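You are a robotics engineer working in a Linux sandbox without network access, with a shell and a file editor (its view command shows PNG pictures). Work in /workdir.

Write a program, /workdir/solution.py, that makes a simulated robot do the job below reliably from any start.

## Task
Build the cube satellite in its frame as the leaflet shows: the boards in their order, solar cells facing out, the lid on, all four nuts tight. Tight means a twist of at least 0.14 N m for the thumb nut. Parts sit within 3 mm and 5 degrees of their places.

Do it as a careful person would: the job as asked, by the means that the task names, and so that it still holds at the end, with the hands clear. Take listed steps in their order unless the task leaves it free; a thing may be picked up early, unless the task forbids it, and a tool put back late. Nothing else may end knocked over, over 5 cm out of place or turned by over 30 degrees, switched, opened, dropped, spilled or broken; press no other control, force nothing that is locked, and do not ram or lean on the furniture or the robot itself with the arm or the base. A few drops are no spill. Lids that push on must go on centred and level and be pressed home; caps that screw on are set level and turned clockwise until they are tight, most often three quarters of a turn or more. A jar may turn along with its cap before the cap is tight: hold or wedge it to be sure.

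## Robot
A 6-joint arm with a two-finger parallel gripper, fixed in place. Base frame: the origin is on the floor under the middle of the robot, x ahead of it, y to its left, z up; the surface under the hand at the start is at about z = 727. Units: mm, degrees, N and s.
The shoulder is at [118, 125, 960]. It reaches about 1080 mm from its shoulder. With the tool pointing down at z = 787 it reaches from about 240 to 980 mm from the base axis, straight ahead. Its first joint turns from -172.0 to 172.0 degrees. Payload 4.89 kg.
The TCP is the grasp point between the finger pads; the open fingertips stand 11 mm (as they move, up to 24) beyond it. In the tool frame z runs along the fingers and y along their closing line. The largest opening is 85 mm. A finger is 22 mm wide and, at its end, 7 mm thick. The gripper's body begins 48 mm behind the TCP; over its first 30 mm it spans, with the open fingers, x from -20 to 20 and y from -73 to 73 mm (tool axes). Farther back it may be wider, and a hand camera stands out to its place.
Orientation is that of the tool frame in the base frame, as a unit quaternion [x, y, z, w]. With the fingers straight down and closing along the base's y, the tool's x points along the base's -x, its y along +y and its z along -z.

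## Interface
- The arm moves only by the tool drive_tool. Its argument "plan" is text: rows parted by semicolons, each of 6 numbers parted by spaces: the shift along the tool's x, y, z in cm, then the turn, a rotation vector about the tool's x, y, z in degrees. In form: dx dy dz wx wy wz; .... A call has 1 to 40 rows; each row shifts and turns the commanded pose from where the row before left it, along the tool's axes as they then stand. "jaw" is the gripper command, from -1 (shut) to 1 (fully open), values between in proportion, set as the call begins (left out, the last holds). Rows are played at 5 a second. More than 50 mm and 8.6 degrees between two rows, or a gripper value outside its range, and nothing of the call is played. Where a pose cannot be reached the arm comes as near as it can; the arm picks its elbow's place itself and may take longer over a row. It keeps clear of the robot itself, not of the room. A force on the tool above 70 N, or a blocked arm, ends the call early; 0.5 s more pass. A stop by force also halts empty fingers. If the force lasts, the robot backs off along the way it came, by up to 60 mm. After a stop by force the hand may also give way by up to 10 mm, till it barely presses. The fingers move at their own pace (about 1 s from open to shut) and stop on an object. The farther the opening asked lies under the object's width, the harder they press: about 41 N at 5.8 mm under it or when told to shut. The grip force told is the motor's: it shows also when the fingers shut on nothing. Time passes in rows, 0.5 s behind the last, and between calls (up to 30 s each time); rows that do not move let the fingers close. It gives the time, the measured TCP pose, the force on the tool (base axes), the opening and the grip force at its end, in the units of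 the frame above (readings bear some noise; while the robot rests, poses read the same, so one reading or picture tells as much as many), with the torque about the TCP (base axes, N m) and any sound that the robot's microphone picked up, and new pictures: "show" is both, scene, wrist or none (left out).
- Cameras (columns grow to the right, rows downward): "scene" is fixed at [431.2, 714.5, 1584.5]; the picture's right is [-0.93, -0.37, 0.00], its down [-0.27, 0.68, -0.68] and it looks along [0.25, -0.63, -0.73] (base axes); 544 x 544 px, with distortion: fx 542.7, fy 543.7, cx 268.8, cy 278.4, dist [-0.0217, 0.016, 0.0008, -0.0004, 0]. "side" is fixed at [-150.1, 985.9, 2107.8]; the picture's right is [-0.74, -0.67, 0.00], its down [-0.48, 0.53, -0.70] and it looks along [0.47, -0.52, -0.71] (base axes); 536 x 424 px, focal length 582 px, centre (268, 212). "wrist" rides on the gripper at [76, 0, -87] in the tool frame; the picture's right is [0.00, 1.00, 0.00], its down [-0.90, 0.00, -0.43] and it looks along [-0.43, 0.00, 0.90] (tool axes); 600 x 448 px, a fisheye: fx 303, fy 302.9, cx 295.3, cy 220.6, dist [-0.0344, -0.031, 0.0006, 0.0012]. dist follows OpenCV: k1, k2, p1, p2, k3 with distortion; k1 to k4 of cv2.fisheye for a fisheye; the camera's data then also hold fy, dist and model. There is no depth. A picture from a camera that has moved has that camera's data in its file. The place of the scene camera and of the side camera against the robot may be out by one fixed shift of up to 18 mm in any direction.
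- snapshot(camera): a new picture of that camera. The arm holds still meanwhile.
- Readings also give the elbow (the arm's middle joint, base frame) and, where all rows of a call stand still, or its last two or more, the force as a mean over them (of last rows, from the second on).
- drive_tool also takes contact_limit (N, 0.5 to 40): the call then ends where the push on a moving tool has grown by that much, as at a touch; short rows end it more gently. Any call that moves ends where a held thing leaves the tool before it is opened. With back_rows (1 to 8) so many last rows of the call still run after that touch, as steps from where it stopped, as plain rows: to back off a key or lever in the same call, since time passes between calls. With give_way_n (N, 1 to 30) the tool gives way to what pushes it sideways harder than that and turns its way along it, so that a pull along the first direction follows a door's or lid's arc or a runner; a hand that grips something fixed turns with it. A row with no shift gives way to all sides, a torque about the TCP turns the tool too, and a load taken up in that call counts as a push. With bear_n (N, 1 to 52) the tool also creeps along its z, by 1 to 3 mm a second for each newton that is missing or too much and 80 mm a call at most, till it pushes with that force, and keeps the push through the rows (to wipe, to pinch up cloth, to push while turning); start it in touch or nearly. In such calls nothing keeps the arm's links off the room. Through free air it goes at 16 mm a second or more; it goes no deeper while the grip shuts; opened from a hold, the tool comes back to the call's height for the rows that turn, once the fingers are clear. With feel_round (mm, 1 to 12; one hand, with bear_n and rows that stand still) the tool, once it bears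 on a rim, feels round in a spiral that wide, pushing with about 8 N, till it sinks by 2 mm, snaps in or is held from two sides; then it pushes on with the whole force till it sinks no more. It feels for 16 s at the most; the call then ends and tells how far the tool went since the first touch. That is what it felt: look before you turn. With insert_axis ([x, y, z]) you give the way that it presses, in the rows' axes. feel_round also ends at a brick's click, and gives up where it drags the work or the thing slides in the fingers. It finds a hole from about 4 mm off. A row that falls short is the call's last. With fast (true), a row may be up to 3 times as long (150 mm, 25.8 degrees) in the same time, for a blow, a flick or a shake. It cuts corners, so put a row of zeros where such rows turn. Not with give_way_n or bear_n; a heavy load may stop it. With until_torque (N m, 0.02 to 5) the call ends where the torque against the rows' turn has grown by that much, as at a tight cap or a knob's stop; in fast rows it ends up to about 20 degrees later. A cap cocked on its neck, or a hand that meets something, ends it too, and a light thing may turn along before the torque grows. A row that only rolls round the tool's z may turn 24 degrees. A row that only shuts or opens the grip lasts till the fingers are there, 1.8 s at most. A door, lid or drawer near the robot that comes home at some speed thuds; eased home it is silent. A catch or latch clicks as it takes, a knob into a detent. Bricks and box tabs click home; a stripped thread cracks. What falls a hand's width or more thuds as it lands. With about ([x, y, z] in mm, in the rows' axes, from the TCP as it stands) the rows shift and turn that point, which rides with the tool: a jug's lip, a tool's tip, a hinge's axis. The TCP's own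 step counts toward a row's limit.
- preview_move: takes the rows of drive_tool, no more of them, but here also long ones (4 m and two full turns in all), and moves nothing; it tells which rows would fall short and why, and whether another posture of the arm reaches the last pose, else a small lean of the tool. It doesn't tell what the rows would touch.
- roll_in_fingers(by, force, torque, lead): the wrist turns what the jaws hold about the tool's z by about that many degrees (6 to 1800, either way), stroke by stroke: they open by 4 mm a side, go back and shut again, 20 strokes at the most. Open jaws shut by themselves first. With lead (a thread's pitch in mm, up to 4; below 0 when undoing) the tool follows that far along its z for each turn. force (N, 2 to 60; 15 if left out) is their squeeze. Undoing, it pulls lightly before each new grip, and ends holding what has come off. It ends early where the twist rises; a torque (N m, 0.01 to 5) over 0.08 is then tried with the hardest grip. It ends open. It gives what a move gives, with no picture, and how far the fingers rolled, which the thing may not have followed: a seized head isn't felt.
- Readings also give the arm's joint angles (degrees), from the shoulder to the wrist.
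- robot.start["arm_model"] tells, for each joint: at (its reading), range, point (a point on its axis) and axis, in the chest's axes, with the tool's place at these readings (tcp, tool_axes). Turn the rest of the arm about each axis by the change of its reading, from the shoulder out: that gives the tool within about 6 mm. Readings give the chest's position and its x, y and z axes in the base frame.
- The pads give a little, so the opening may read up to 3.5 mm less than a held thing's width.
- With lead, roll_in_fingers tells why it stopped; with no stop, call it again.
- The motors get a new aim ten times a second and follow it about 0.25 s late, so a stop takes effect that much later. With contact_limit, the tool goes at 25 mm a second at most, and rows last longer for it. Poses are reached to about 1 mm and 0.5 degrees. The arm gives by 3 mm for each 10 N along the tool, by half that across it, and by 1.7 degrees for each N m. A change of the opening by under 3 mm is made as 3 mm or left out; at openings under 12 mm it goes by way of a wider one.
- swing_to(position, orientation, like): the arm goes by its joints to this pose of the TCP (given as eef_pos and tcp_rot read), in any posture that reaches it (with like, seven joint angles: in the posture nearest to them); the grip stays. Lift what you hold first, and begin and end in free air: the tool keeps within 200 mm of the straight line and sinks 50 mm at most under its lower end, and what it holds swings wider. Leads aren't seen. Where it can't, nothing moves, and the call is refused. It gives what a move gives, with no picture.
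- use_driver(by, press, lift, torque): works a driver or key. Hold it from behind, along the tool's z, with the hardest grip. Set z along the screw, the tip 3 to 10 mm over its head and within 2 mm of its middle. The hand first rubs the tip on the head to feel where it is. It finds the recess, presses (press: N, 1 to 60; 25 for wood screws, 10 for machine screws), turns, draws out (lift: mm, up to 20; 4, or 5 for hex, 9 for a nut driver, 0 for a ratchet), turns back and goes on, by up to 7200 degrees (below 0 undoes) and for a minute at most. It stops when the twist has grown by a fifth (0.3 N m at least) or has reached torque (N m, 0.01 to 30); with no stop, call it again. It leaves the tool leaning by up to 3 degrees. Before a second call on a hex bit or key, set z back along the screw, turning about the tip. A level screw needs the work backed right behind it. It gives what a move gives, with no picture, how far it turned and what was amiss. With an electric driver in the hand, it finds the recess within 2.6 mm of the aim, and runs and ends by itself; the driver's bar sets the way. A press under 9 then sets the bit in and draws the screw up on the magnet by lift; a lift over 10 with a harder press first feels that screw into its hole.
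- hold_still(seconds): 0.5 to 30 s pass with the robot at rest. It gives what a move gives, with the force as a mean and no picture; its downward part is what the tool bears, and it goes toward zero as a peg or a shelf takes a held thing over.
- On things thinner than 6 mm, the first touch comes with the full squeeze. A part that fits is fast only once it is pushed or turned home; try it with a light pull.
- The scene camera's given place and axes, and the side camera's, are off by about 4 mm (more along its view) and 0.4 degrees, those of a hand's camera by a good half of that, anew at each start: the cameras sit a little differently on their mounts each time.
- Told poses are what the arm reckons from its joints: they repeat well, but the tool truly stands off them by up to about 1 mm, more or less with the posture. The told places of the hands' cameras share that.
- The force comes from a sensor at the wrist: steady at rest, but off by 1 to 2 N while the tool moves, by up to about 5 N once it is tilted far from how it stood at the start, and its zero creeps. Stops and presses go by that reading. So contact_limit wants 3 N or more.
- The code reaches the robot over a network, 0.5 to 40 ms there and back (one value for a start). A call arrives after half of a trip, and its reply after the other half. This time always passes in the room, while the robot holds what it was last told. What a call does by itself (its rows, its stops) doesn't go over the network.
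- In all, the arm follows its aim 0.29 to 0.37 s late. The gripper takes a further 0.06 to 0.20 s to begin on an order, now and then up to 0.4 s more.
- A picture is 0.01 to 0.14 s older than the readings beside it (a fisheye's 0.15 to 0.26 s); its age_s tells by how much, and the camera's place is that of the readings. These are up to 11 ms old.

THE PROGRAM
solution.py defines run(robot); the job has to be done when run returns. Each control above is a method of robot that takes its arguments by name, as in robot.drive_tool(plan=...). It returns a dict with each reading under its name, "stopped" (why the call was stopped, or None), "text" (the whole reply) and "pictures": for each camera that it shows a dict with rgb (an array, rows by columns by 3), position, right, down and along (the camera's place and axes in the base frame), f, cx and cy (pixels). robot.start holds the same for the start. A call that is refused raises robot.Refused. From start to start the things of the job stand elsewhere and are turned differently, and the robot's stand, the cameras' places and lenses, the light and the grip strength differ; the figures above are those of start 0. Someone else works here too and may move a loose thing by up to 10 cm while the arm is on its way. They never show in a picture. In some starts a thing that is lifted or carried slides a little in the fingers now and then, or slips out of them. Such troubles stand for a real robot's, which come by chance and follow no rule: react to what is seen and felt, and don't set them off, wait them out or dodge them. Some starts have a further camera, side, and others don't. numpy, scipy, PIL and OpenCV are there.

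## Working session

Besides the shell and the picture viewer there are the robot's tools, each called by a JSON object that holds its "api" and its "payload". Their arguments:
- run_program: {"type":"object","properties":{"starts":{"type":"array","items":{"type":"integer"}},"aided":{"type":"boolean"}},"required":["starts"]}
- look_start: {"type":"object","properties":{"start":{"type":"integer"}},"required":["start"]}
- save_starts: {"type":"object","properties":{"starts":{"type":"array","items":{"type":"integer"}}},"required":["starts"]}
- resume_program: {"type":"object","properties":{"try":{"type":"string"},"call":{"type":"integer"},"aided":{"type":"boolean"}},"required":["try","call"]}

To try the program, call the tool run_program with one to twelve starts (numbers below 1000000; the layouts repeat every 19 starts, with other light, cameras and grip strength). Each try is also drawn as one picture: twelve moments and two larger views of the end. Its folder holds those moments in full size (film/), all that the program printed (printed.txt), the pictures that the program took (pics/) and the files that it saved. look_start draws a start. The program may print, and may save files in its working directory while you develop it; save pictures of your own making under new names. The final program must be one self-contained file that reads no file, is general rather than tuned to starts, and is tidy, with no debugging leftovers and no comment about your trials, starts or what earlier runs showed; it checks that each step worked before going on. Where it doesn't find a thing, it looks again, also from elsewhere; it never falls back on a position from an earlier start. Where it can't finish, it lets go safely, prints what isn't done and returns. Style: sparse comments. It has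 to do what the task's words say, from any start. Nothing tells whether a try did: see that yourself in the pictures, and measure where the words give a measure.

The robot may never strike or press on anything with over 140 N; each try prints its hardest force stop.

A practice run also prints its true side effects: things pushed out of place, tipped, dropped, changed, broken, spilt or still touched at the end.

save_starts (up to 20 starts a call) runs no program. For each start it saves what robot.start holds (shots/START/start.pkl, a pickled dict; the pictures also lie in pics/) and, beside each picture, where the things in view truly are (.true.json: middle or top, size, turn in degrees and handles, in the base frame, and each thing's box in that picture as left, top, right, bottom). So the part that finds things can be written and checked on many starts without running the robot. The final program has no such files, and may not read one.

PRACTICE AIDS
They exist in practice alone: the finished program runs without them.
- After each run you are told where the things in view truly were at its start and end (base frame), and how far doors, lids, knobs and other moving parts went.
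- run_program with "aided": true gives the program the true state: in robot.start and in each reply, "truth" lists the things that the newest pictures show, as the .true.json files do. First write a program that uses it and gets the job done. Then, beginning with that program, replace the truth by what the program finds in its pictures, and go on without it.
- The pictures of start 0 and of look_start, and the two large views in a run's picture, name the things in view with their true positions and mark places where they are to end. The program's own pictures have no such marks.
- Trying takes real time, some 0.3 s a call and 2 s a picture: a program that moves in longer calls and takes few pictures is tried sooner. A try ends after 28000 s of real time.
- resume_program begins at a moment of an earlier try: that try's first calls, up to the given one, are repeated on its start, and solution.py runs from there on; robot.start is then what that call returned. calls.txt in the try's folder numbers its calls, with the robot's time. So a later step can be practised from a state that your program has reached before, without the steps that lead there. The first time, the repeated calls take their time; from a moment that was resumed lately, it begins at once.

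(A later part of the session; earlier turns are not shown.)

```bash
cd /workdir; cat src/f_parts.py
```

```text
def mat_colour(view, frame):
    points = np.concatenate([rectangle(half, half, 0, 30)[0][30:] for half in (100, 120, 140)])
    return np.median(view.sample(frame(points))[view.sees(frame(points))], axis=0)


def violet(r, g, b):
    """The blue of the cells and the battery, also under glare."""
    return ramp(b - g + 0.7 * np.clip(r - g, -0.1, 0.1), 0.07, 0.16)


def square_shell(half):
    rim, field, beyond = (rectangle(h, h, 0, count)[0] for h, count in ((half - 2.5, 7), (0.6 * half, 3), (half + 3.5, 7)))
    return shell(np.r_[rim, field], beyond)


def sides_of(core):
    """The eight ways in which a square can lie in the same place."""
    return [core.nudged([0, 0, 0, flip, 0, 0]).nudged([0, 0, 0, 0, 0, yaw]) for flip in (0, 180) for yaw in (0, 90, 180, 270)]


def settled(pose, tilts):
    """A pose tipped to the nearest of some tilts."""
    tilt = min(tilts, key=lambda tilt: abs(tilt - pose.tilt))
    return pose.tipped(lean_of(pose.R[:, 2]) * (tilt / max(pose.tilt, 1e-6) - 1))


def slanted(p, yaw=0.0, slant=0.0, beyond=0.0):
    """Fingertips turned about their closing line, some way beyond a point."""
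    return hand_at(p, yaw).nudged([0, 0, 0, 0, slant, 0]) @ Pose(UP * beyond)


class Grip:
    """A way to take a part: to fit it at once, or to put it down at a tilt, rest, and take it anew."""

    def __init__(self, tips, width, opening, rest=None, cost=0.0):
        self.hand = tips @ Pose(-UP * tip_length(width))
        self.width, self.opening, self.rest, self.drop = width, opening, rest, 0
        self.cost = cost if rest is None else cost + 30 + 2 * rest


class Part:
    """A part's axes stand at the middle of its foot; those of its core lie in its flat side, if it has one."""
    count, mouth, rest, least_score, flatness, most_drop = 1, ROD_TOP, 0, 0.28, 0, 0
    turns = [Pose()]
    rotations = np.array([R @ turn(UP * yaw) for R in sphere(140)[:70] for yaw in range(0, 90, 18)])

    def box(self, pose):
        return Box(pose, self.half, self.half, self.height)

    def solids(self, pose):
        return [self.box(pose)]

    def lowest(self, pose):
        return self.box(pose).points()[:, 2].min()

    def lies_flat(self, pose):
        """Whether the part offers no grip when it lies on the table with this side up."""
        return False

    def laid(self, pose, place, angle):
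        """The pose of the part once it has been turned and has settled at a place."""
        core = pose @ self.core
        core = settled(core, (0, 180) if self.lies_flat(pose) else (0, 90, 180)).tipped(UP * angle)
        pose = Pose(place, core.R) @ self.core.inverse()
        return pose.raised(place[2] - self.lowest(pose))

    def attitude(self, held, rest):
        """The most upright hand that sets the held part down on the origin at a tilt."""
        lean = lean_of(DOWN @ (held @ self.core).R[:, 2])
        hand = hand_at([0, 0, 0]).tipped(lean * (rest / max(norm(lean), 1e-6) - 1))
        return hand.shifted(-np.r_[(hand @ held @ self.core).p[:2], self.lowest(hand @ held)])

    def usable(self, grips):
        """The grips that leave the hand over the table when the part is put down, or let go just above it."""
        for grip in grips:
            if grip.rest is not None:
                hand = np.concatenate(hand_pieces(round(grip.width)) + hand_pieces(round(grip.opening)))
                lowest = self.attitude(grip.hand.inverse(), grip.rest)(hand)[:, 2].min()
                grip.drop = 0 if lowest > 0.5 else 7 - lowest
                grip.cost += 2 * grip.drop
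        return [grip for grip in grips if grip.drop <= self.most_drop]

    def viewpoint(self, pose, yaw):
        return hand_at(pose.p + UP * 165, yaw)


class Plate(Part):
    """A flat square part with the four keyed holes and a block on top to take it by."""
    flatness = 0.05

    def __init__(self, name, tint, half, top, height, block, tips, seat):
        self.name, self.tint, self.half, self.top, self.height, self.seat = name, tint, half, top, height, seat
        self.thickness = 4 if half > 42 else 2
        self.core = Pose(UP * (top - self.thickness / 2))
        self.holes, self.shell = RODS + UP * top, square_shell(half)
        self.square = rectangle(half, half, top, 8)
        points, normals = rectangle(half, half, top, 14)
        board = half < 42
        self.most_drop = 36 * board
        covered = (normals[:, 0] > 0) | (normals[:, 0] == 0) & (block > 60)
        keep = ~(covered & (np.abs(np.cross(points, normals)[:, 2]) < 24) & board)
        self.edges = points[keep], normals[keep]
        grips = [Grip(slanted(UP * tips), block, block + 18)]
        for yaw in (0, 180, 90, -90):
            if not (board and yaw % 180):
                grips += [Grip(slanted(UP * (tips + abs(slant) / 5), yaw, slant), block, block + 18, 0, abs(slant) / 2)
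                          for slant in range(-30, 31, 6)]
            if board:
                grips += [Grip(slanted(self.core.p, yaw, side * slant, 3 + 8 * abs(np.cos(np.radians(slant)))), 78, 85, rest, 30 + (yaw % 180) * rest / 70)
                          for side in (-1, 1) for slant, rest in BOARD_SLANTS]
            edge = self.core @ level(UP * 0, yaw) @ Pose(R=turn([90, 0, 0]))
            grips += [Grip(edge @ slanted([x, 0, half - 18 + 4 * board], flip, slant), self.thickness, 24 + 10 * board, 35, abs(x) / 5 + 60 * board)
                      for x in ((0,) if board else (-30, 0, 30)) for flip in (0, 180) for slant in range(-45, 46, 15)]
        self.grips = self.usable(grips)

    def solids(self, pose):
        return [Box(pose, self.half, self.half, self.top), Box(pose, 13, 13, self.height)] if self is LID else [self.box(pose)]

    def lies_flat(self, pose):
        return self is LID and pose.tilt > 90

    def likeness(self, r, g, b):
        return violet(r, g, b) if self is BATTERY else ramp(self.tint(r, g, b), *(0.18, 0.3) if self is LID else (0.08, 0.22))

    def resolve(self, views, core):
        """The pose of the part from that of its flat side, or None."""
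        options = []
        for side in sides_of(core):
            pose = side @ self.core.inverse()
            above, below = facing(views, side), facing(views, side.nudged([0, 0, 0, 180, 0, 0]))
            faces = [(above, self.holes, 0), (below, RODS, self.thickness)]
            score = sum(match_holes(view, pose, holes, 7)[0] for seeing, holes, _ in faces for view in seeing)
            if self is LID:
                block = pose(UP * self.height)
                score += sum((0.5 - lookup(tinted(view, self.likeness), view.project(block))) * view.sees(block) for view in above)
            else:
                score += sum(lookup(tinted(view, LID.likeness), view.project(pose(RODS + UP * 9))).sum() for view in below)
            options.append((score, pose, max(faces, key=lambda face: len(face[0]))))
        _, pose, (views, holes, depth) = max(options, key=lambda option: option[0])
        if not views:
            return None
        pose, share, count = refine(views, pose, placed(self.edges, Pose(-UP * depth)), holes, FREE, (5, 3, 2, 1.5))
        return pose if share > 0.3 and count >= 3 or share > 0.5 and 50 < pose.tilt < 130 else None

    def sightings(self, view, table):
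        """Rough places of what has the part's colour and shape, with a score."""
        image = tinted(view, self.tint)
        places = table_below(view, table + self.top, 4)
        amount = np.clip(lookup(image * view.clear, view.project(places)), 0, 0.5)
        likeness = ring_mean(amount, 22, self.half, 4) - ring_mean(amount, 1.45 * self.half, 1.9 * self.half, 4)
        found = []
        for cell in summits(likeness - 0.04, 15, 3):
            poses = spread(level([*places[cell][:2], table]), 16, 4, range(0, 90, 6))
            found.append(best_outline(view, image, self.square, poses, (3, 6), 0.15))
        return [(score, pose) for score, pose in found if score > 0.4]

    def locate(self, view, near, reach):
        """The pose of the part if it lies near a place, else None."""
        image = tinted(view, self.tint)
        score, pose = best_outline(view, image, self.square, spread(near, reach, 3, range(0, 90, 5)), (3, 6), 0.15)
        if score < 0.4:
            return None
        pose = best_outline(view, image, self.square, spread(pose, 3, 1, range(-4, 5)), (1.5,), 0.3)[1]
        pose = refine([view], pose, self.square, [], ON_TABLE, (2.5,))[0]
        sides = sorted(((*match_holes(view, side, self.holes, 7), side) for side in sides_of(pose)[:4]), key=lambda t: -t[0])
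        score, shift, side = sides[0]
        if score < max(2.7, sides[1][0] + 0.6):
            return None
        pose, share, holes = refine([view], side @ shift, self.edges, self.holes, ON_TABLE, (2, 1.5))
        return level(pose.p, pose.yaw) if holes >= 3 and share > 0.4 else None

    def in_hand(self, view, expected):
        """Where the held part sits in the tool's axes, or None if it isn't made out."""
        points, normals = rectangle(self.half, self.half, self.top, 22)
        front = points[:, 0] < (-18 if self is BATTERY else 12)
        fits = [refine([view], (view.tool @ expected).raised(-sag), (points[front], normals[front]), self.holes[[1, 3]],
                       IN_FINGERS, (3, 2, 1.2), (*HOLE[:2], self is not LID)) for sag in (0, 3, 6, 10)]
        pose, share, holes = max(fits, key=lambda fit: fit[1] + 0.2 * fit[2])
        if share + 0.2 * holes < 0.75:
            return None
        pose = view.tool.inverse() @ pose
        slide = pose.p - expected.p
        return pose if slide[2] > 1.2 or abs(slide[0]) > 1.2 else expected


def darkness(view):
    return -np.log(cv2.GaussianBlur(view.rgb.mean(-1), (0, 0), 0.7) + 6)


def circle(radius, z):
    normals = np.array([turn(UP * a)[:, 0] for a in range(0, 360, 20)])
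    return radius * normals + UP * z, normals


class Nut(Part):
    name, half, height, seat = 'thumb nut', 9.5, 22, 110
    count, least_score = 4, 0.47
    core = Pose(UP * 11)
    turns = [Pose(R=turn(UP * yaw)) for yaw in range(0, 360, 15)]
    rotations = sphere(60)

    def __init__(self):
        self.shell = shell(self.surface(-1), self.surface(1.5))
        grips = [Grip(slanted(UP * 10), 19, 36), Grip(slanted(UP * 19, 0, 179), 19, 36, 179)]
        for side in (-1, 1):
            grips += [Grip(slanted(UP * 10.5, 0, side * slant), 19, 36, 0, slant / 3) for slant in (8, 16, 24, 35, 45, 55)]
            grips += [Grip(slanted(UP * 15, 0, side * slant, 4), 19, 36, 90) for slant in (70, 90, 110)]
            grips += [Grip(slanted(UP * 12.5, 0, side * slant), 19, 36, 90) for slant in (125, 135)]
            grips += [Grip(self.core @ Pose(R=turn([90 * side, 0, 0])) @ slanted([0, 0, -4]), 22, 38, 90, 10)]
        self.grips = self.usable(grips)

    @staticmethod
    def surface(gap):
        rings = [(9.5 + gap, z) for z in (-3 - gap, 1.5, 6.5, 11 + gap)] + [(6 + gap, -7), (6 + gap, -11 - gap)]
        ends = [circle(4, z)[0][::4] for z in (-11 - gap, 11 + gap)]
        return np.concatenate([circle(*ring)[0][k % 2::2] for k, ring in enumerate(rings)] + ends)

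    def likeness(self, r, g, b):
        mat = np.median(np.r_[0, b[(np.abs(r - b) < 0.08) & (np.abs(g - b) < 0.05) & (b > -0.6)]]).astype(np.float32)
        return ramp(4.5 * np.minimum(g - b, 0.03) - np.max([r - 0.1, g, b], axis=0) + mat, 0.4, 0.75)

    def resolve(self, views, core):
        """The pose of the nut from its rough one, made exact by the hole if it stands on an end."""
        tilt = round(settled(core, (0, 90, 180)).tilt)
        if abs(tilt - core.tilt) < 20:
            core = settled(core, [tilt])
            spots = [(view, find_spot(view, level(core.p + UP * 11), 4, NUT_HOLE if tilt == 0 else HOLE)) for view in views]
            spots = [spot for spot in spots if spot[1] is not None]
            if tilt != 90 and len(spots) > 1:
                top = least_squares(lambda x: np.ravel([view.project(x) - pixel for view, pixel in spots]), core.p + UP * 11, loss='soft_l1').x
                core = Pose(top - UP * 11, core.R)
        return core @ self.core.inverse()

    def sightings(self, view, table):
        image = darkness(view)
        places = table_below(view, table + 15, 2.5)
        below = lookup(image, view.project(places))
        steep = norm(places - view.camera.p) < 1.3 * (view.camera.p[2] - table)
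        likeness = (ring_mean(below, 0, 7, 2.5) - ring_mean(below, 16, 22, 2.5)) * view.sees(places) * steep
        found = []
        for cell in summits(likeness - 0.2, 9, 12):
            poses = spread(level([*places[cell][:2], table]), 4, 1)
            score, pose = best_outline(view, image, circle(11, 15), poses, (5, 8), 0.3)
            around = lookup(image, view.project(pose(circle(21, 15)[0])))
            if score > 0.6 and np.subtract(*np.percentile(around, [70, 20])) < 0.25:
                found.append((score, pose))
        return found

    def locate(self, view, near, reach):
        """The place of an upright nut: a black hole in a dark disc."""
        image = darkness(view)
        pose = best_outline(view, image, circle(9.5, 22), spread(near, reach, 1.5), (3.5,), 0.2)[1]
        pixel = find_spot(view, pose.raised(22), 6, NUT_HOLE)
        if pixel is None:
            return None
        shift = least_squares(lambda x: view.project(pose([*x, 22])) - pixel, [0, 0]).x
        pose = level(pose([*shift, 0]))
        points, normals = circle(9.5, 22)
        far = normals @ (pose.p - view.camera.p) > 0
        score = best_outline(view, image, (points[far], normals[far]), spread(pose, 0, 1), (2,), 0.15)[0]
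        return pose if score > 0.6 else None


BOARD_SLANTS = (0, 0), (15, 0), (30, 0), (45, 0), (55, 0), (75, 20), (90, 35), (100, 38), (110, 38), (120, 38), (130, 38), (179, 179)
BATTERY = Plate('battery board', lambda r, g, b: b - g, 39, 24, 44, 65, 29, 16)
COMPUTER = Plate('computer board', lambda r, g, b: g - np.maximum(r, b), 39, 24, 40, 38, 27, 40)
RADIO = Plate('radio board', lambda r, g, b: r - np.maximum(g, b) - np.abs(g - b), 39, 24, 39, 40, 27, 64)
LID = Plate('lid', lambda r, g, b: np.minimum(r, g) - b, 51, 4, 17, 25, 6, 106)
NUT = Nut()
ON_TABLE = np.array([20, 20, 0.01, 0.01, 0.01, 20])
FREE = np.array([20, 20, 20, 20, 20, 20])
IN_FINGERS = np.array([6, 0.2, 8, 0.03, 8, 0.2])

# Panel axes: x along its width, y out of the cells, z up from its foot.
FACE = Pose([0, 1.5, 44.5], turn([-90, 0, 0]))
RACK_PITCH = 46.7


def cell_outline(depth):
    """The edges of a panel's cells, down to a depth under their top, in the axes of its face."""
    sides = [([side * 37.5, y - 37, 0], [side, 0, 0]) for side in (-1, 1) for y in np.arange(9, depth, 4)]
    top = [([x, -37, 0], [0, -1, 0]) for x in range(-24, 25, 8)]
    return tuple(np.array(part, float) for part in zip(*sides, *top))


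def blue(r, g, b):
    return b - r


def find_rack(view, table):
    """A score and the middle of the row of four panels."""
    image = tinted(view, blue)
    places = table_below(view, table + 70, 5)
    likeness = ring_mean(np.clip(lookup(image * view.clear, view.project(places)) - 0.5, 0, 0.5), 0, 80, 5)
    row = joined(*(placed(cell_outline(22), FACE.shifted([0, k * RACK_PITCH, 0])) for k in (-1.5, -0.5, 0.5, 1.5)))
    best = 0, None
    for cell in summits(likeness - 0.03, 25, 2):
        near = level([*places[cell][:2], table + 5])
        facing = heading(view.camera.p - near.p) - 90
        pose = best_outline(view, image, row, spread(near, 48, 4, facing + np.arange(-72, 73, 6)), (4,), 0.5)[1]
        found = best_outline(view, image, row, spread(pose, 4, 1, range(-4, 5)), (2, 4), 0.5)
        best = max(best, found, key=lambda t: t[0])
    return best


class Panel(Part):
    name, half, height, seat = 'solar panel', 43, 89, 16
    count, mouth, rest, least_score = 4, POST_TOP, 35, 0.47
    core = FACE.nudged([0, 0, -1.5, 0, 0, 0])
    turns = [Pose(), Pose(UP * 89, turn([0, 180, 0]))]
    shell = square_shell(43.7)

    def __init__(self):
        spots = [(0, 54, 0)] + [(x, z, slant) for x in range(-30, 31, 10) for z in (64, 73) for slant in range(-45, 46, 15)]
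        grips = [Grip(slanted([x, 0, z], flip, slant), 3, 24, None, z - 54 + abs(x) / 2 + abs(slant) / 3)
                 for x, z, slant in spots for flip in (0, 180)]
        for yaw, z in ((0, 28), (90, 27), (-90, 27)):
            edge = Pose(self.core.p, turn([0, yaw, 0]))
            grips += [Grip(edge @ slanted([x, 0, z], flip, slant), 3, 24, self.rest, abs(x) / 5)
                      for x in (-28, 0, 28) for flip in (0, 180) for slant in range(-45, 46, 15)]
        self.grips = self.usable(grips)

    def box(self, pose):
        return Box(pose, self.half, 1.5, self.height)

    def lies_flat(self, pose):
        return True

    def viewpoint(self, pose, yaw):
        return pose @ hand_at([0, 20, 130], -90)

    def likeness(self, r, g, b):
        return np.maximum(ramp(r - b, 0.06, 0.16) * ramp(r - b, 0.8, 0.6) * ramp(r, -0.6, -0.4), violet(r, g, b))

    def resolve(self, views, core):
        """The pose of the panel from that of its outline: which side has the cells, and which is the longer."""
        def cells(side):
            return sum((lookup(tinted(view, violet), view.project(side(field))) - 0.4) @ view.sees(side(field)) for view in facing(views, side))

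        field = rectangle(22, 22, 0, 4)[0]
        core = max(sides_of(core)[::4], key=cells)
        fits = []
        for side in sides_of(core)[:2]:
            seeing = facing(views, side)
            if len(seeing) >= len(views) / 2:
                points, normals = rectangle(37.5, 37.5, 1.5, 12)
                keep = np.abs(np.cross(points, normals)[:, 2]) < 28
                side, share, _ = refine(seeing, side, (points[keep], normals[keep]), [], FREE, (5, 3, 1.5))
                line = side([[x, 0, 1.5] for x in range(-30, 31, 5) if x])
                fits.append((sum((0.5 - lookup(tinted(view, violet), view.project(line))) @ view.sees(line) for view in seeing), share, side))
            else:
                side, share, _ = refine(views, side, rectangle(43.6, 44.7, 0, 12), [], FREE, (4, 2.5, 1.5))
                fits.append((share, share, side))
        _, share, core = max(fits, key=lambda fit: fit[0])
        return core @ self.core.inverse() if share > 0.35 else None

    def locate(self, view, near, reach):
        """The pose of a panel that stands near a place with its cells toward the camera, or None."""
        image = tinted(view, blue)
        outline = cell_outline(55)
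        score, pose = best_outline(view, image, placed(outline, FACE), spread(near, reach + 8, 1.5, (-3, 0, 3)), (1.5, 3), 0.5)
        if score < 0.6:
            return None
        face, share, _ = refine([view], pose @ FACE, outline, [], np.array([10, 0.3, 10, 1, 2, 0.5]), (2, 1.5))
        pose = face @ FACE.inverse()
        return level(pose(UP * 78), pose.yaw).raised(-78) if share > 0.7 else None


PANEL = Panel()
LEAFLET_LEAN = turn([0, 37, 0])


def find_leaflet(view, frame):
    """A score and the middle of the lower edge of the leaflet that leans behind the frame."""
    image = tinted(view, lambda r, g, b: r - b)
    foot = [([0, y, 0], [0, 0, -1]) for y in range(-190, 191, 20)]
    ends = [([0, 200 * side, z], [0, side, 0]) for side in (-1, 1) for z in range(10, 80, 15)]
    outline = placed([np.array(part, float) for part in zip(*foot, *ends)], Pose(R=LEAFLET_LEAN))
    poses = spread(frame.nudged([120, 0, 0, 0, 0, 0]), 150, 6, range(-18, 19, 3))
    behind = np.abs(frame.inverse()(poses[0])[:, 0] - 120) < 80
    return best_outline(view, image, outline, (poses[0][behind], poses[1][behind]), (4, 8), 0.12)
```

```bash
cd /workdir; cat src/g_bench.py
```

```text
class Bench:
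    """Knows what stands on the table, keeps the hand clear of it, and finds the parts."""

    def __init__(self, arm):
        self.arm = arm
        self.table = TABLE
        self.frame = self.leaflet = self.rack = self.mat = self.edge = None
        self.fixed, self.keep_out, self.fitted = [], [], []
        self.leads = {kind: [] for kind in (BATTERY, COMPUTER, RADIO, LID, NUT, PANEL)}
        self.fallen, self.guesses, self.misses = set(), set(), []

    def top(self):
        """The table, up to its front edge once that is known."""
        if self.edge is None:
            return Box(Pose(UP * (self.table - 150)), 3000, 3000, 150)
        return Box(self.frame @ Pose([self.edge + 1000, 0, -150]), 1000, 2000, 150)

    def loose(self, but=None):
        return [(kind, pose) for kind, poses in self.leads.items()
                for pose in poses[:kind.count + len(self.guesses.intersection(poses))] if pose is not but]

    def built(self):
        return self.fixed + [box for kind, pose in self.fitted for box in kind.solids(pose)]

    def boxes(self, but=None):
        return self.built() + [box for kind, pose in self.loose(but) for box in kind.solids(pose)]

    def clearance(self, points, but=None):
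        return min([box.distances(points).min() for box in self.boxes(but) + self.keep_out], default=np.inf)

    def lift(self, points, margin, but=None):
        return max(box.lift(points, margin) for box in [self.top()] + self.boxes(but))

    def travel(self, goal, load=(), **options):
        """Goes to a pose over all that stands between, no higher than the hand and its load have to be."""
        arm = self.arm
        floor = self.table + (max([kind.height for kind, _ in self.loose() if kind is not PANEL], default=10) + 10 if len(load) else 80)
        t = np.linspace(0, 1, 21)
        poses = arm.between(arm.aim, goal, t)
        heights = []
        for pose in poses:
            points = np.r_[arm.body(pose, arm.width, options.get('width', arm.width), every=3), pose(np.reshape(load, (-1, 3)))]
            heights.append(pose.p[2] + max(self.lift(points, 18), floor - points[:, 2].min()))
        heights = np.array(heights)
        heights[[0, -1]] = np.maximum(heights[[0, -1]], [arm.aim.p[2], goal.p[2]])
        step = 25 if len(load) else 40
        arm.rise(heights[0], step=step)
        i = 0
        while i < len(t) - 1:
            i += 1 + np.argmax((heights[i + 1:] - heights[i]) / (t[i + 1:] - t[i]) + 8 * t[i + 1:])
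            arm.move(arm.within_reach(poses[i].at_height(heights[i]), 3), step=step, **options)
        if heights[-1] > goal.p[2] + 1:
            arm.move(goal, step=step)

    def look(self):
        view = self.arm.look()
        view.mat = self.mat
        return view

    def look_from(self, pose, width=85):
        self.travel(self.arm.within_reach(pose), width=width)
        return self.look()

    def look_round(self, place, distances):
        """Views of a place from four sides that have it in sight, each from as near as there is room."""
        arm = self.arm
        poses = []
        for yaw in arm.posture(hand_at(place))[0] + np.arange(-135, 136, 30):
            tries = [arm.within_reach(level(place, yaw) @ Pose(R=turn([0, -15, 0])) @ hand_at(UP * d), 8, d) for d in distances]
            bodies = [(pose, arm.body(pose, 85)) for pose in tries if arm.reaches(pose, 5)]
            poses += [pose for pose, body in bodies if self.lift(body, 18) < 0 < self.clearance(body)][:1]
        crossings = [np.array([box.crossing(place, pose(arm.seat.p) - place) for box in self.built()]).T for pose in poses]
        in_sight = [pose for pose, (enter, leave) in zip(poses, crossings) if not ((0 < enter) & (enter < leave)).any()]
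        poses = in_sight if len(in_sight) > 2 else poses
        poses = [poses[round(k)] for k in np.linspace(0, len(poses) - 1, min(4, len(poses)))]
        return [self.look_from(pose) for pose in poses[::1 if arm.posture(arm.aim)[1] > 0 else -1]]

    def find_frame(self):
        for place in ((830, 20), (800, -200), (800, 240), (650, 0), (620, -300), (620, 300)):
            frame = find_frame(self.look_from(hand_at([*place, self.table + 305])), self.table)
            if frame is None:
                continue
            view = self.look_from(hand_at(frame.p + [40, 0, 280]))
            frame = find_frame(view, self.table)
            if frame is not None and self.measure_frame(frame):
                return
        raise Trouble("the frame wasn't found")

    def measure_frame(self, rough):
        """Looks at the frame from all sides, which also gives the camera's true seat on the hand."""
        poses = [hand_at([40, 0, 253]), hand_at([-20, 0, 165])]
        poses += [hand_at(UP * 165, yaw) for yaw in (-90, -160, 90, 150)]
        poses += [Pose(UP * 13, turn(lean)) @ hand_at(UP * 185) for lean in ((25, 0, 0), (-25, 0, 0), (0, -22, 0))]
        poses = [rough @ pose for pose in poses]
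        views = [self.look_from(pose) for pose in poses if self.arm.reaches(pose, -40)]
        found = calibrate(views, rough, self.arm.seat)
        if found is None:
            return False
        self.frame, self.arm.seat = found
        self.table = self.frame.p[2]
        self.mat = views[0].mat = mat_colour(views[0], self.frame)
        self.leaflet = Box(find_leaflet(views[0], self.frame)[1] @ Pose(R=LEAFLET_LEAN) @ Pose([22, 0, 0]), 25, 205, 340)
        self.fixed = [self.leaflet, Box(self.frame, 80, 80, 8), Box(self.frame, 51, 51, 16)]
        self.fixed += [Box(self.frame @ Pose([x, y, 0]), 6, 6, POST_TOP) for x in (-45, 45) for y in (-45, 45)]
        self.fixed += [Box(self.frame @ Pose(rod), 4, 4, ROD_TOP) for rod in RODS]
        # The table stands in a corner of the room.
        self.keep_out = [Box(self.frame @ Pose(middle), 1000, 1000, 2000) for middle in ([0, -1575, -500], [1410, 0, -500])]
        return True

    def on_mat(self, points, margin=60):
        x, y, _ = np.moveaxis(self.frame.inverse()(points), -1, 0)
        return (np.abs(x) < 318 + margin / 3) & (np.abs(y) < 436 + margin)

    def against_mat(self, view):
        """A copy of a view without the table's rim and the walls, which are as pale as a panel's back."""
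        rays, view = view.rays(), copy.copy(view)
        ends = view.camera.p + rays * (view.camera.p[2] - self.table) / np.maximum(-rays[..., 2:], 1e-3)
        mat = cv2.resize(self.on_mat(ends, 0).astype(np.float32), view.clear.shape[::-1])
        view.clear = view.clear * np.maximum(mat, tinted(view, violet))
        return view

    def spot(self, kind, views):
        """Rough places of upright parts of a kind in some views, the likeliest first."""
        hidden = [Box(self.frame, 82, 82, 16), Box(self.frame, 52, 52, 132)] + self.fixed
        hidden += [other.box(pose) for other, pose in self.loose() if other is PANEL or kind is NUT and other is not NUT]
        seen = [s for view in views for s in kind.sightings(view.without(hidden), self.table) if self.on_mat(s[1].p)]
        places = []
        for _, pose in sorted(seen, key=lambda s: -s[0]):
            if all(norm(pose.p - other.p) > kind.half + 6 for other in places):
                places.append(pose)
        return places

    def survey(self, number=0):
        near, far, side = ((-190, -20, 0), (-130, 60, 110), (-230, 20, -110))[number % 3]
        places = [(near, -270), (far, -270), (far, 0), (far, 290), (near, 290), (near, 0)]
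        views = [self.look_from(self.frame @ hand_at([x, y + side, 300])) for x, y in places]
        if self.rack is None:
            self.find_rack(views)
        for kind in (BATTERY, COMPUTER, RADIO, LID, NUT):
            if not self.leads[kind] and sum(other is kind for other, _ in self.fitted) < kind.count:
                self.leads[kind] = self.spot(kind, views)
        return views

    def find_rack(self, views):
        hidden = [Box(self.frame, 82, 82, 16), Box(self.frame, 52, 52, 132), self.leaflet]
        score, rack = max((find_rack(view.without(hidden), self.table) for view in views), key=lambda t: t[0])
        if score > 0.4:
            self.rack = rack
            self.fixed.append(Box(rack.at_height(self.table), 50, 95, 14))
            self.keep_out += [Box(slot.at_height(self.table), 31, 7, 27) for slot in self.slots()]
            self.leads[PANEL] = self.slots()

    def slots(self):
        return [self.rack @ Pose([0, k * RACK_PITCH, 0]) for k in (1.5, 0.5, -0.5, -1.5) if self.rack]

    def is_known(self, kind, core, things):
        return any(other is kind and kind.box(pose).distances(core.p) < 5 for other, pose in things)

    def racked(self):
        return [PANEL.box(pose) for pose in self.leads[PANEL] if pose not in self.fallen]

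    def make_out(self, kind, views, middle):
        """A score and the pose of the core of a part that lies anyhow near a point."""
        size = 2.2 * kind.half + 6
        cloud = Cloud(views, kind, middle - size, middle + size, kind.half / 20)
        cloud.fill([self.top()] + self.built(), -kind.half / 12, -0.5 if kind is NUT else 0)
        cloud.fill(self.racked() if kind is BATTERY else [], 24, 0)
        return cloud.match(kind, middle)

    def shade(self, views):
        return [view.behind(self.built() + self.racked()) for view in views]

    def strays(self, kind, views, place, reach):
        """Rough poses of parts of a kind round a place that aren't accounted for, the likeliest first."""
        step = 4 if kind is NUT else 7
        views = [self.against_mat(view) for view in views] if kind is PANEL else views
        cloud = Cloud(views, kind, np.r_[place[:2] - reach, self.table - 2 * step], np.r_[place[:2] + reach, self.table + 180], step)
        cloud.values *= cloud.witnesses > 1
        cloud.fill(self.built(), 0, 0)
        cloud.fill([kind.box(pose) for other, pose in self.loose() if other is kind], kind.half / 2, 0)
        height = cloud.points[..., 2] - self.table
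        supported = height < 20 + kind.half
        for stand in filter(None, (self.frame, self.rack)):
            supported |= norm((cloud.points - stand.p)[..., :2]) < 65 + kind.half
        votes = (cloud.blurred(0.4 * kind.half) - cloud.blurred(kind.half) - 0.04) * supported * (height > 0) * self.on_mat(cloud.points)
        found = [self.make_out(kind, views, cloud.points[cell]) for cell in summits(votes, int(2 * kind.half / step) | 1, 8)]
        print('STRAYS', kind.name, [(round(float(score), 2), *(core.p - self.frame.p).round().astype(int).tolist()) for score, core in found])
        found = [(score - 0.1 * sum(norm(core.p - miss) < 12 for miss in self.misses), core) for score, core in found
                 if score > kind.least_score and self.on_mat(core.p) and not self.is_known(kind, core, self.fitted + self.loose())]
        return [core @ kind.core.inverse() for _, core in sorted(found, key=lambda t: -t[0])[:3]]

    def guess(self, kind, poses, fallen=True):
        self.leads[kind][:0] = poses
        self.guesses.update(poses)
        if fallen:
            self.fallen.update(poses)

    def search(self, kind, place, hints):
        """Looks round a place for a part that has fallen or been moved; hints are poses that it may have."""
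        place = np.r_[place[:2], self.table + 20]
        for slot in self.slots() if kind is PANEL else []:
            pose = None if self.is_known(kind, slot @ kind.core, self.loose()) else self.glance(kind, slot)
            if pose is not None:
                return self.note(kind, pose, False)
        self.arm.rise(self.table + 240)
        views = self.shade(self.look_round(place, (220, 260, 300)))
        poses = self.strays(kind, views, place, 280) if len(views) > 1 else []
        for hint in hints:
            if norm((hint.p - place)[:2]) < 200 and all(norm((hint @ kind.core).p - (pose @ kind.core).p) > 10 for pose in poses):
                poses.append(copy.copy(hint))
        self.guess(kind, poses)

    def note(self, kind, pose, fallen):
        self.leads[kind] = [pose] + [lead for lead in self.leads[kind] if lead not in self.guesses]
        if fallen:
            self.fallen.add(pose)

    def glance(self, kind, near):
        """The pose of a part that stands near a pose as it should, or None."""
        view = self.look_from(kind.viewpoint(near, self.arm.posture(hand_at(near.p))[0]))
        return kind.locate(view, near, 12)

    def examine(self, kind, near):
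        """The pose of a part that lies anyhow near a pose, or None."""
        middle = (near @ kind.core).p
        views = self.shade(self.look_round(middle, (100, 135, 170, 210, 250)))
        if len(views) < 2:
            return None
        score, core = self.make_out(kind, views, middle)
        print('EXAMINE', kind.name, round(score, 2), (core.p - self.frame.p).round(), round(core.tilt))
        if score < kind.least_score:
            return None
        on_rods = self.frame.at_height(core.p[2]) @ kind.core.inverse()
        if isinstance(kind, Plate) and min(norm(vector_of(side.R.T @ on_rods.R)) for side in sides_of(core)) < 6:
            if norm((core.p - on_rods.p)[:2]) < 3 and on_rods.p[2] < self.table + ROD_TOP - 2:
                return on_rods
        pose = kind.resolve(views, core)
        return None if pose is None or self.is_known(kind, pose @ kind.core, self.fitted) else pose

    def find(self, kind):
        """The pose of the next part of a kind; it stays the first of the leads."""
        for number in range(4):
            if number:
                views = self.survey(number)
                if len(self.leads[kind]) + sum(other is kind for other, _ in self.fitted) < kind.count + (number > 1):
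                    self.guess(kind, self.strays(kind, self.shade(views), self.frame.p, 480))
                    self.guess(kind, self.slots() if kind is PANEL else [], False)
            while self.leads[kind]:
                near = self.leads[kind][0]
                try:
                    pose = (self.examine if near in self.fallen else self.glance)(kind, near)
                finally:
                    self.leads[kind].remove(near)
                if pose is not None:
                    self.note(kind, pose, near in self.fallen)
                    return pose
                if near not in self.guesses:
                    self.search(kind, near.p, [near])
        raise Failure(f'no {kind.name} is to be found')

    def feel_edge(self):
        """Finds the table's front edge with the fingertips."""
        arm = self.arm
        for x in range(-360, -600, -50):
            tips = [self.frame @ hand_at([x, y, tip_length(0) - 10]) for y in (-200, -100, 0, -300, 100)]
            hand = max(tips, key=lambda hand: min(100, self.clearance(hand.p[None])))
            self.travel(hand.raised(30), width=0)
            if arm.lower(hand, 4) and not arm.lower(hand.shifted(80 * self.frame.R[:, 0]), 4):
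                arm.resync()
                self.edge = self.frame.inverse()(arm.pose.p)[0] + 11
                print('EDGE', self.edge, arm.force)
                return arm.move(arm.aim.shifted(-8 * self.frame.R[:, 0]))
        raise Trouble("the table's edge wasn't found")

    def routes(self, kind, start, part):
        """Places on the table, what it costs to slide a part from a point to each, and the room there."""
        places = self.frame(grid(500, 10))
        fixed, loose = (np.min([box.distances(places + UP * 3) for box in boxes], axis=0) - 1.4 * kind.half
                        for boxes in (self.built(), self.boxes(part)))
        hand = np.min([box.distances(places + UP * 85) for box in self.boxes(part)], axis=0) - 90
        x, y, _ = np.moveaxis(grid(500, 10), -1, 0)
        reach = self.arm.links + self.arm.knuckle - norm((places - self.arm.base)[..., :2])
        room = np.min([fixed, hand, reach, 370 - np.abs(y)], axis=0)
        toll = 1 + 400 * ramp(room, 12, -100) ** 2 + 8 * ramp(loose, 12, -30) + 3 * ramp(x - (self.edge or -300), 60, 10)
        costs = np.where(norm(places - start) == norm(places - start).min(), 0, np.inf)
        lengths = norm(grid(1, 1))
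        for _ in range(150):
            padded = np.pad(costs, 1, constant_values=np.inf)
            costs = np.min([padded[i:, j:][:len(costs), :len(costs)] + lengths[i, j] * toll for i, j in np.ndindex(3, 3)], axis=0)
        return places, costs, np.min([loose, hand], axis=0)


def way_back(costs, cell):
    """The cells from the cheapest of a map to this one."""
    cells = [np.array(cell)]
    while costs[tuple(cells[0])] > 0:
        near = np.clip(cells[0] + list(np.ndindex(3, 3)) - 1, 0, len(costs) - 1)
        cells.insert(0, near[costs[tuple(near.T)].argmin()])
    return tuple(np.transpose(cells))
```

```bash
cd /workdir; cat src/h_job.py
```

```text
class Builder:
    def __init__(self, robot):
        self.arm = Arm(robot)
        self.bench = Bench(self.arm)
        self.kind = self.lead = self.goal = self.held = self.rest = self.drop = None
        self.failed = []

    def room(self, hand, grip, part, ease):
        """How much room the hand has at a grip and on its way there; None if too little."""
        arm, bench = self.arm, self.bench
        before = hand @ Pose(-UP * APPROACH)
        there, coming = arm.body(hand, grip.opening, grip.width), arm.body(before, grip.opening)
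        if bench.top().distances(there).min() < 0.5 + ease or not arm.reaches(before, -25, ease):
            return None
        halfway = arm.body(hand @ Pose(-UP * APPROACH / 2), grip.opening)
        room = bench.clearance(np.r_[there, halfway, arm.wrist(before)], part)
        return room if room > -2 and bench.lift(coming, 0, part) < 0 else None

    def fits(self, kind, grip, goal):
        """Whether the arm can bring a part into its guides with this grip."""
        hand = goal.raised(kind.mouth - kind.seat - 20) @ grip.hand
        return self.arm.reaches(hand, -25) and self.bench.lift(self.arm.body(hand, grip.opening), 2) < 0

    def choose_grip(self, kind, pose, goal, ease=0.0, part=None):
        """The best way to take a part, as a turn of the part's axes and a grip, or None."""
        options = []
        for twin, grip in itertools.product(kind.turns, kind.grips):
            hand = pose @ twin @ grip.hand
            if hand.R[2, 2] < 0.2 and self.arm.reaches(hand, 8, ease) and not (ease and kind is PANEL and grip.rest):
                cost = grip.cost + (180 - hand.tilt) / 5 + 20 * abs(hand.R[2, 1]) + abs(self.arm.posture(hand)[1]) / 60
                cost += sum(40 for other in self.failed if norm(other.p - hand.p) < 12 and norm(vector_of(other.R.T @ hand.R)) < 25)
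                options.append((cost, hand, twin, grip))
        best = np.inf, None
        for cost, hand, twin, grip in sorted(options, key=lambda option: option[0]):
            if cost >= best[0]:
                break
            room = self.room(hand, grip, part or pose, ease)
            if room is None or kind is PANEL and grip.rest is None and not self.fits(kind, grip, goal):
                continue
            cost += 8 * max(0, 8 - room)
            if cost < best[0] and self.arm.confirms(hand):
                best = cost, (twin, grip)
        return best[1]

    def pick(self, kind, pose, twin, grip):
        arm, bench = self.arm, self.bench
        hand = pose @ twin @ grip.hand
        checked = pose in bench.fallen or kind is PANEL
        bench.misses.append((pose @ kind.core).p)
        self.failed.append(hand)
        self.kind, self.lead = kind, pose
        if not checked:
            seen = kind.locate(bench.look_from(hand.raised(50 if kind is NUT else 100), grip.opening), pose, 6)
            if seen is None or abs(wrap(seen.yaw - pose.yaw)) > 5:
                raise Trouble(f'the {kind.name} is no longer where it was')
            hand = seen @ twin @ grip.hand
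        before = arm.within_reach(hand @ Pose(-UP * APPROACH), 4)
        if checked:
            bench.travel(before, width=grip.opening)
        arm.settle(before)
        arm.lower(hand)
        if norm(arm.pose.p - hand.p) > 2.5:
            raise Trouble(f"the fingers don't get to the {kind.name}")
        if not grip.width - min(3.5, grip.width / 2) < arm.grip(0) < (grip.width + 2 if grip.rest is None else grip.opening - 4):
            raise Trouble(f"the {kind.name} isn't gripped right")
        bench.leads[kind].remove(pose)
        bench.misses.pop()
        self.failed.pop()
        # The pads square the part up; only its place along them depends on where the hand stood.
        missed = (arm.pose.inverse() @ hand).p * [1, 0, 1]
        self.held, arm.holding = grip.hand.inverse().shifted(missed), True
        self.rest, self.drop = kind.rest if grip.rest is None else grip.rest, grip.drop

    def take(self, kind, goal):
        """Gets a part into the hand the right way round; False if it already lies in its guides."""
        self.goal = goal
        for _ in range(16):
            pose = self.bench.find(kind)
            print('FOUND', kind.name, ((pose @ kind.core).p - self.bench.frame.p).round(1), round((pose @ kind.core).tilt), round(pose.yaw))
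            offsets = [goal.inverse() @ pose @ twin for twin in kind.turns]
            if any(norm(off.p[:2]) < 4 and norm(vector_of(off.R)) < 10 and off.p[2] < kind.mouth - kind.seat - 2 for off in offsets):
                self.kind = kind
                self.bench.leads[kind].remove(pose)
                return False
            choice = self.choose_grip(kind, pose, goal)
            if choice is None:
                self.drag(kind, pose, goal)
                continue
            print('GRIP', choice[1].rest, choice[1].hand.p.round(), round((pose @ choice[0] @ choice[1].hand).tilt))
            self.pick(kind, pose, *choice)
            if choice[1].rest is None:
                return True
            self.put_down()
        raise Trouble(f"the {kind.name} can't be taken the right way round")

    def drag_ends(self, kind, pose, places, costs, room):
        """The cells of the table to which a part is best slid, with the place and the turn that it is to have there."""
        bench = self.bench
        if not kind.lies_flat(pose):
            cells = [cell for cell in np.ndindex(costs.shape) if cell[0] > 24 and room[cell] > 15 and sum(cell) % 4 == 0]
            return [(cell, places[cell], 0) for cell in sorted(cells, key=costs.__getitem__)[:30]]
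        x = bench.edge + kind.half - OVERHANG
        cells = [(round(x / 10) + 50, column) for column in range(11, 90, 3)]
        cells.sort(key=lambda cell: costs[cell] + 5 * max(0, 20 - room[cell]))
        return [(cell, bench.frame([x, 10 * cell[1] - 500, 0]), angle) for cell in cells for angle in sorted(range(-90, 91, 10), key=abs)]

    def plan_drag(self, kind, pose, goal):
        """Places on the way to where a part can be gripped, and how far it is to be turned at each."""
        bench = self.bench
        if kind.lies_flat(pose) and bench.edge is None:
            bench.feel_edge()
        start = np.r_[(pose @ kind.core).p[:2], bench.table]
        places, costs, room = bench.routes(kind, start, pose)
        for cell, end, angle in self.drag_ends(kind, pose, places, costs, room):
            if self.choose_grip(kind, kind.laid(pose, end, angle), goal, 4, pose):
                way = way_back(costs, cell)
                inner = ndimage.uniform_filter1d(places[way], 3, axis=0)[1:-1]
                shares = np.cumsum(np.r_[0, np.clip(room[way][1:-1], 0.2, 30), 1])
                return np.r_[[start], inner, [end]], angle * shares / shares[-1]
        raise Trouble(f"the {kind.name} can't be reached")

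    def clear_lane(self, kind, pose, route):
        """Moves one loose part that is in the way of another; tells whether there was one."""
        bench = self.bench
        for other, place in bench.loose(pose):
            gaps = other.box(place).distances(route)
            if other is not PANEL and gaps.min() < min(1.25 * kind.half, gaps[0] - 5) and self.choose_grip(other, place, None):
                bench.leads[other].remove(place)
                bench.leads[other].insert(0, place)
                place = bench.find(other)
                choice = self.choose_grip(other, place, None)
                if choice is not None:
                    self.pick(other, place, *choice)
                    self.put_down(route)
                    return True
        return False

    def choose_drag(self, kind, pose, route, angles):
        """The opening and the poses of the hand that have the most room on a route."""
        arm, bench, core = self.arm, self.bench, pose @ kind.core
        first = arm.posture(hand_at(route[0]))[0]
        options = []
        for width, yaw in itertools.product({0, 60 * kind.lies_flat(pose)}, range(-165, 166, 15)):
            tip = tip_length(width)
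            hands = [arm.within_reach(hand_at([*p[:2], core.p[2] + 2 + tip], first + yaw + angle), 8, tip)
                     for p, angle in zip(route, angles * (width > 0))]
            if all(arm.reaches(hand, 5) for hand in hands):
                room = min(bench.clearance(arm.body(hand, width, every=3), pose) for hand in hands[::3])
                uneven = width * max(abs(hands[0].R[:, 1] @ core.R[:, 2]), *(abs(hand.R[2, 1]) for hand in hands))
                options.append((min(room, 15) - uneven + width / 5 - abs(yaw) / 60, width, hands))
        if not options:
            raise Trouble(f'the {kind.name} lies out of reach')
        return max(options, key=lambda option: option[0])[1:]

    def drag(self, kind, pose, goal):
        """Slides a part under the fingertips some way to where it can be gripped: a flat one to the table's edge."""
        arm, bench = self.arm, self.bench
        route, angles = self.plan_drag(kind, pose, goal)
        if self.clear_lane(kind, pose, route):
            return
        count = 22 if abs((pose @ kind.core).R[2, 2]) > 0.995 or kind is NUT else 7
        if len(route) > 1.4 * count:
            route, angles = route[:count], angles[:count]
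        width, hands = self.choose_drag(kind, pose, route, angles)
        print('DRAG', (route[[0, -1]] - bench.frame.p).round().tolist(), len(route), round(angles[-1]), round(hands[0].yaw), width)
        bench.travel(hands[0].at_height(kind.box(pose).points()[:, 2].max() + tip_length(width) + 12), width=width)
        reached = 0
        if not arm.lower(hands[0].raised(-8), 3):
            for reached in [*range(3, len(hands) - 2, 3), len(hands) - 1]:
                free = arm.go(hands[reached].at_height(arm.aim.p[2]), step=7, swing=4, bear_n=4, contact_limit=12)
                if not free or arm.force[2] < 1:
                    break
        bench.leads[kind].remove(pose)
        bench.note(kind, kind.laid(pose, route[reached], angles[reached]), True)
        arm.go(arm.within_reach(arm.aim.raised(40), 3), step=8)

    def hand_for(self, pose):
        """The pose of the hand that brings the held part to a pose."""
        return self.arm.within_reach(pose @ self.held.inverse(), 3, self.held.p[2])

    def carry(self, pose):
        self.bench.travel(self.hand_for(pose), self.kind.box(self.held).points())

    def free_place(self, lane):
        """A pose near the hand, off a lane, in which the held part can be put down and taken again."""
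        kind, arm, bench = self.kind, self.arm, self.bench
        attitude = kind.attitude(self.held, self.rest).raised(self.drop)
        places = [bench.frame([x, y, 0]) for x in range(-250, -80, 20) for y in range(-380, 381, 20)]
        places = [p for p in places if all(norm((p - q)[:2]) > 75 + 1.4 * kind.half for q in lane)]
        places.sort(key=lambda p: norm(p - arm.pose.p))
        yaws = sorted(range(-180, 180, 30), key=lambda yaw: abs(yaw - arm.angles(arm.aim)[2]))
        for room, place in itertools.product((55, 30, 15), places):
            if bench.clearance(place[None]) > room + kind.half:
                for yaw in yaws:
                    hand = level(place, yaw) @ attitude
                    hands = [hand] + [hand @ self.held @ kind.grips[0].hand] * (isinstance(kind, Plate) and self.rest == 0)
                    if (all(arm.reaches(h, 30, 12) and bench.clearance(arm.body(h, 85)) > 12 for h in hands)
                            and bench.top().distances(arm.wrist(hand)).min() > 10
                            and bench.clearance(kind.box(hand @ self.held).points()) > room
                            and bench.on_mat(place + 130 * hand.R[:, 2], -50)):
                        return hand @ self.held
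        raise Trouble('there is no free place on the mat')

    def put_down(self, lane=()):
        kind, arm = self.kind, self.arm
        pose = self.free_place(lane)
        upright = self.rest == 0 and self.held.tilt > 148
        self.carry(pose.raised(30))
        arm.lower(self.hand_for(pose.raised(-6)), 4)
        self.bench.note(kind, pose.raised(-self.drop), not upright)
        self.release(16)
        self.kind = None
        arm.go(arm.within_reach(arm.aim @ Pose(-UP * APPROACH), 4), step=10)

    def release(self, extra):
        self.arm.holding = False
        self.arm.grip(self.arm.width + extra)

    def offset(self, goal):
        """How the held part stands against its place."""
        return goal.inverse() @ self.arm.pose @ self.held

    def engaged(self, unloaded):
        """Whether the held part resists a small push to either side."""
        arm, forces = self.arm, []
        for shift in np.array([1, -2, 1]) * (5 if self.kind is PANEL else 3):
            arm.drive([np.array([0, shift, 0, 0, 0, 0]), STILL, STILL])
            forces.append((arm.force - unloaded) @ arm.pose.R[:, 1])
        print('PUSH', np.round(forces, 1))
        return min(-forces[0], forces[1]) > 1.1

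    def enter(self, goal):
        """Brings the held part over its place and into the mouth of its rods or slots."""
        arm, kind = self.arm, self.kind
        over, mouth = goal.raised(142 - kind.seat), kind.mouth - kind.seat
        self.carry(over)
        for reach in (2.5, 4, 5):
            if isinstance(kind, Plate):
                held = kind.in_hand(self.bench.look(), self.held)
                if held is None:
                    raise Trouble(f"the {kind.name} doesn't sit right in the fingers")
                self.held = held
            arm.settle(self.hand_for(over))
            unloaded = arm.force
            if not arm.lower(self.hand_for(goal.raised(mouth - 6)), 4):
                arm.drive([STILL] * 2, bear_n=8, feel_round=reach, insert_axis=list(-arm.pose.R[2]))
            off = self.offset(goal)
            print('ENTER', kind.name, off.p.round(1), round(off.yaw, 1), round(off.p[2] - mouth, 1))
            if off.p[2] < mouth - 2.5 and abs(off.p[1]) < 2.2 and abs(off.yaw) < 2.5 and self.engaged(unloaded):
                return
            arm.rise(self.hand_for(over).p[2], step=10)
        raise Trouble(f"the {kind.name} doesn't go in")

    def slide_down(self, goal):
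        """Lowers the held part on its rods or in its slots, easing off where it rubs."""
        arm = self.arm
        if self.kind is PANEL:
            goal = goal.raised(self.bench.lift(arm.body(self.hand_for(goal), 12), 2))
        for _ in range(4):
            arm.resync()
            part = arm.aim.shifted(arm.force * [0.15, 0.15, 0]) @ self.held
            if arm.lower(self.hand_for(level(part.p, part.yaw).at_height(goal.p[2] - 2)), 10):
                return
            if self.offset(goal).p[2] < 2:
                return
        if self.offset(goal).p[2] > 12:
            raise Trouble(f'the {self.kind.name} jams')

    def press_home(self, goal, force):
        """Presses on the top of a part with shut fingers and checks its height."""
        arm, kind = self.arm, self.kind
        hand = hand_at(goal(UP * (kind.height + tip_length(0))), arm.angles(arm.aim)[2])
        arm.grip(0)
        arm.go(arm.within_reach(hand.raised(10), 3), step=6, contact_limit=12)
        arm.lower(arm.within_reach(hand.raised(-4), 3))
        arm.drive([STILL] * 5, bear_n=force)
        gap = arm.pose.p[2] - hand.p[2]
        print('GAP', kind.name, round(gap, 2))
        arm.go(arm.within_reach(arm.aim.raised(25), 3), width=12)
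        if not -2.6 < gap < 1.6:
            raise Trouble(f"the {kind.name} isn't home: its top is off by {gap:.1f} mm")

    def withdraw(self):
        """Lets go of the held part and lifts the fingers over its top."""
        arm = self.arm
        top = self.kind.box(arm.pose @ self.held).points()[:, 2].max()
        self.release(10)
        arm.rise(arm.aim.p[2] + top + 8 - arm.body(arm.aim, 0)[:, 2].min(), step=15)

    def fit(self, kind, goal):
        """Puts a board, a panel or the lid in its place."""
        if self.take(kind, goal):
            self.enter(goal)
            with contextlib.suppress(Slipped):
                self.slide_down(goal)
            self.withdraw()
        else:
            self.bench.travel(self.arm.within_reach(hand_at(goal(UP * (kind.mouth - kind.seat + kind.height + 35)), goal.yaw)), width=0)
        self.press_home(goal, 8 if kind is PANEL else 20)
        self.done(goal)

    def done(self, goal):
        self.bench.fitted.append((self.kind, goal))
        if self.kind.count == 1:
            self.bench.leads[self.kind].clear()
        self.kind = None
        self.failed.clear()

    def regrip_nut(self, place, yaw):
        arm = self.arm
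        arm.grip(28)
        hand = hand_at(place + UP * 39, arm.posture(hand_at(place))[0] + yaw)
        arm.roll(arm.angles(arm.aim)[2] - arm.angles(hand)[2], 23)
        arm.move(hand)
        if not 16 < arm.grip(0) < 22:
            raise Trouble("the nut isn't on its rod")

    def run_down(self, place):
        """Turns the nut until it bears on the lid."""
        for stroke in range(12):
            self.regrip_nut(place, 150)
            free = self.arm.roll(300, 20, THREAD_PITCH, until_torque=0.08)
            print('RUN', stroke, round(self.arm.posture(self.arm.pose)[1] + 150), free)
            if not free and stroke > 3:
                return
        raise Trouble("the nut doesn't run down its thread")

    def tighten(self, place):
        arm = self.arm
        for torque in (0.19, 0.19, 0.16, 0.16):
            self.regrip_nut(place, 60)
            free = arm.roll(90, 2.5, until_torque=torque)
            print('TIGHT', torque, round(arm.posture(arm.pose)[1] + 60), free, arm.reply['moment'][2])
            if not free:
                arm.roll(10, 2.5)
                return
        raise Failure("a nut doesn't get tight")

    def screw_nut(self, goal):
        arm = self.arm
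        if self.take(NUT, goal):
            self.enter(goal)
            with contextlib.suppress(Slipped):
                arm.lower(self.hand_for(goal), 4)
            print('NUTFOOT', round(self.offset(goal).p[2], 2))
            self.release(9)
        else:
            self.bench.travel(hand_at(goal.p + UP * 70), width=28)
        self.run_down(goal.p)
        self.tighten(goal.p)
        self.held = arm.pose.inverse() @ goal
        self.withdraw()
        self.press_home(goal, 4)
        self.done(goal)

    def let_go(self):
        """Puts down what the hand holds, or opens it and backs off."""
        arm = self.arm
        if arm.holding:
            return self.put_down()
        arm.grip(max(24, arm.width + 10))
        back = arm.within_reach(arm.aim @ Pose(-UP * APPROACH), 4)
        if self.bench.clearance(arm.wrist(back)) > 0:
            arm.go(back, step=15)

    def recover(self):
        """Frees the hand and looks for the part that was lost or missed."""
        bench, place = self.bench, self.arm.pose.p
        self.let_go()
        if self.kind is not None:
            bench.leads[self.kind] = [lead for lead in bench.leads[self.kind] if lead is not self.lead]
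            bench.search(self.kind, place, [self.lead, self.goal])
            self.kind = None

    def attempt(self, step, *arguments):
        for number in range(10):
            try:
                if number:
                    self.recover()
                return step(*arguments)
            except Trouble as trouble:
                print(f'Trouble: {trouble}.')
        raise Failure('a step went wrong too often')

    def steps(self):
        frame = self.bench.frame
        steps = [(kind.name, self.fit, kind, frame.raised(kind.seat)) for kind in (BATTERY, COMPUTER, RADIO)]
        steps += [(f'{name} panel', self.fit, PANEL, frame @ level(UP * PANEL.seat, side) @ Pose([0, 46, 0]))
                  for name, side in (('back', -90), ('left', 0), ('right', 180), ('front', 90))]
        steps += [(LID.name, self.fit, LID, frame.raised(LID.seat))]
        return steps + [(f'nut {k + 1}', self.screw_nut, frame @ Pose(rod + UP * NUT.seat)) for k, rod in enumerate(RODS)]


def run(robot):
    builder = Builder(robot)
    steps = [('the whole job',)]
    try:
        builder.attempt(builder.bench.find_frame)
        builder.attempt(builder.bench.survey)
        steps = builder.steps()
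        while steps:
            builder.attempt(*steps[0][1:])
            steps.pop(0)
        builder.arm.rise(builder.bench.table + 300, width=85)
        print('The satellite is built.')
    except (Trouble, Failure) as trouble:
        print(f"Stopped: {trouble}. Not done: {', '.join(step[0] for step in steps)}.")
        with contextlib.suppress(Trouble):
            builder.let_go()
            builder.arm.rise(builder.bench.table + 300)
```

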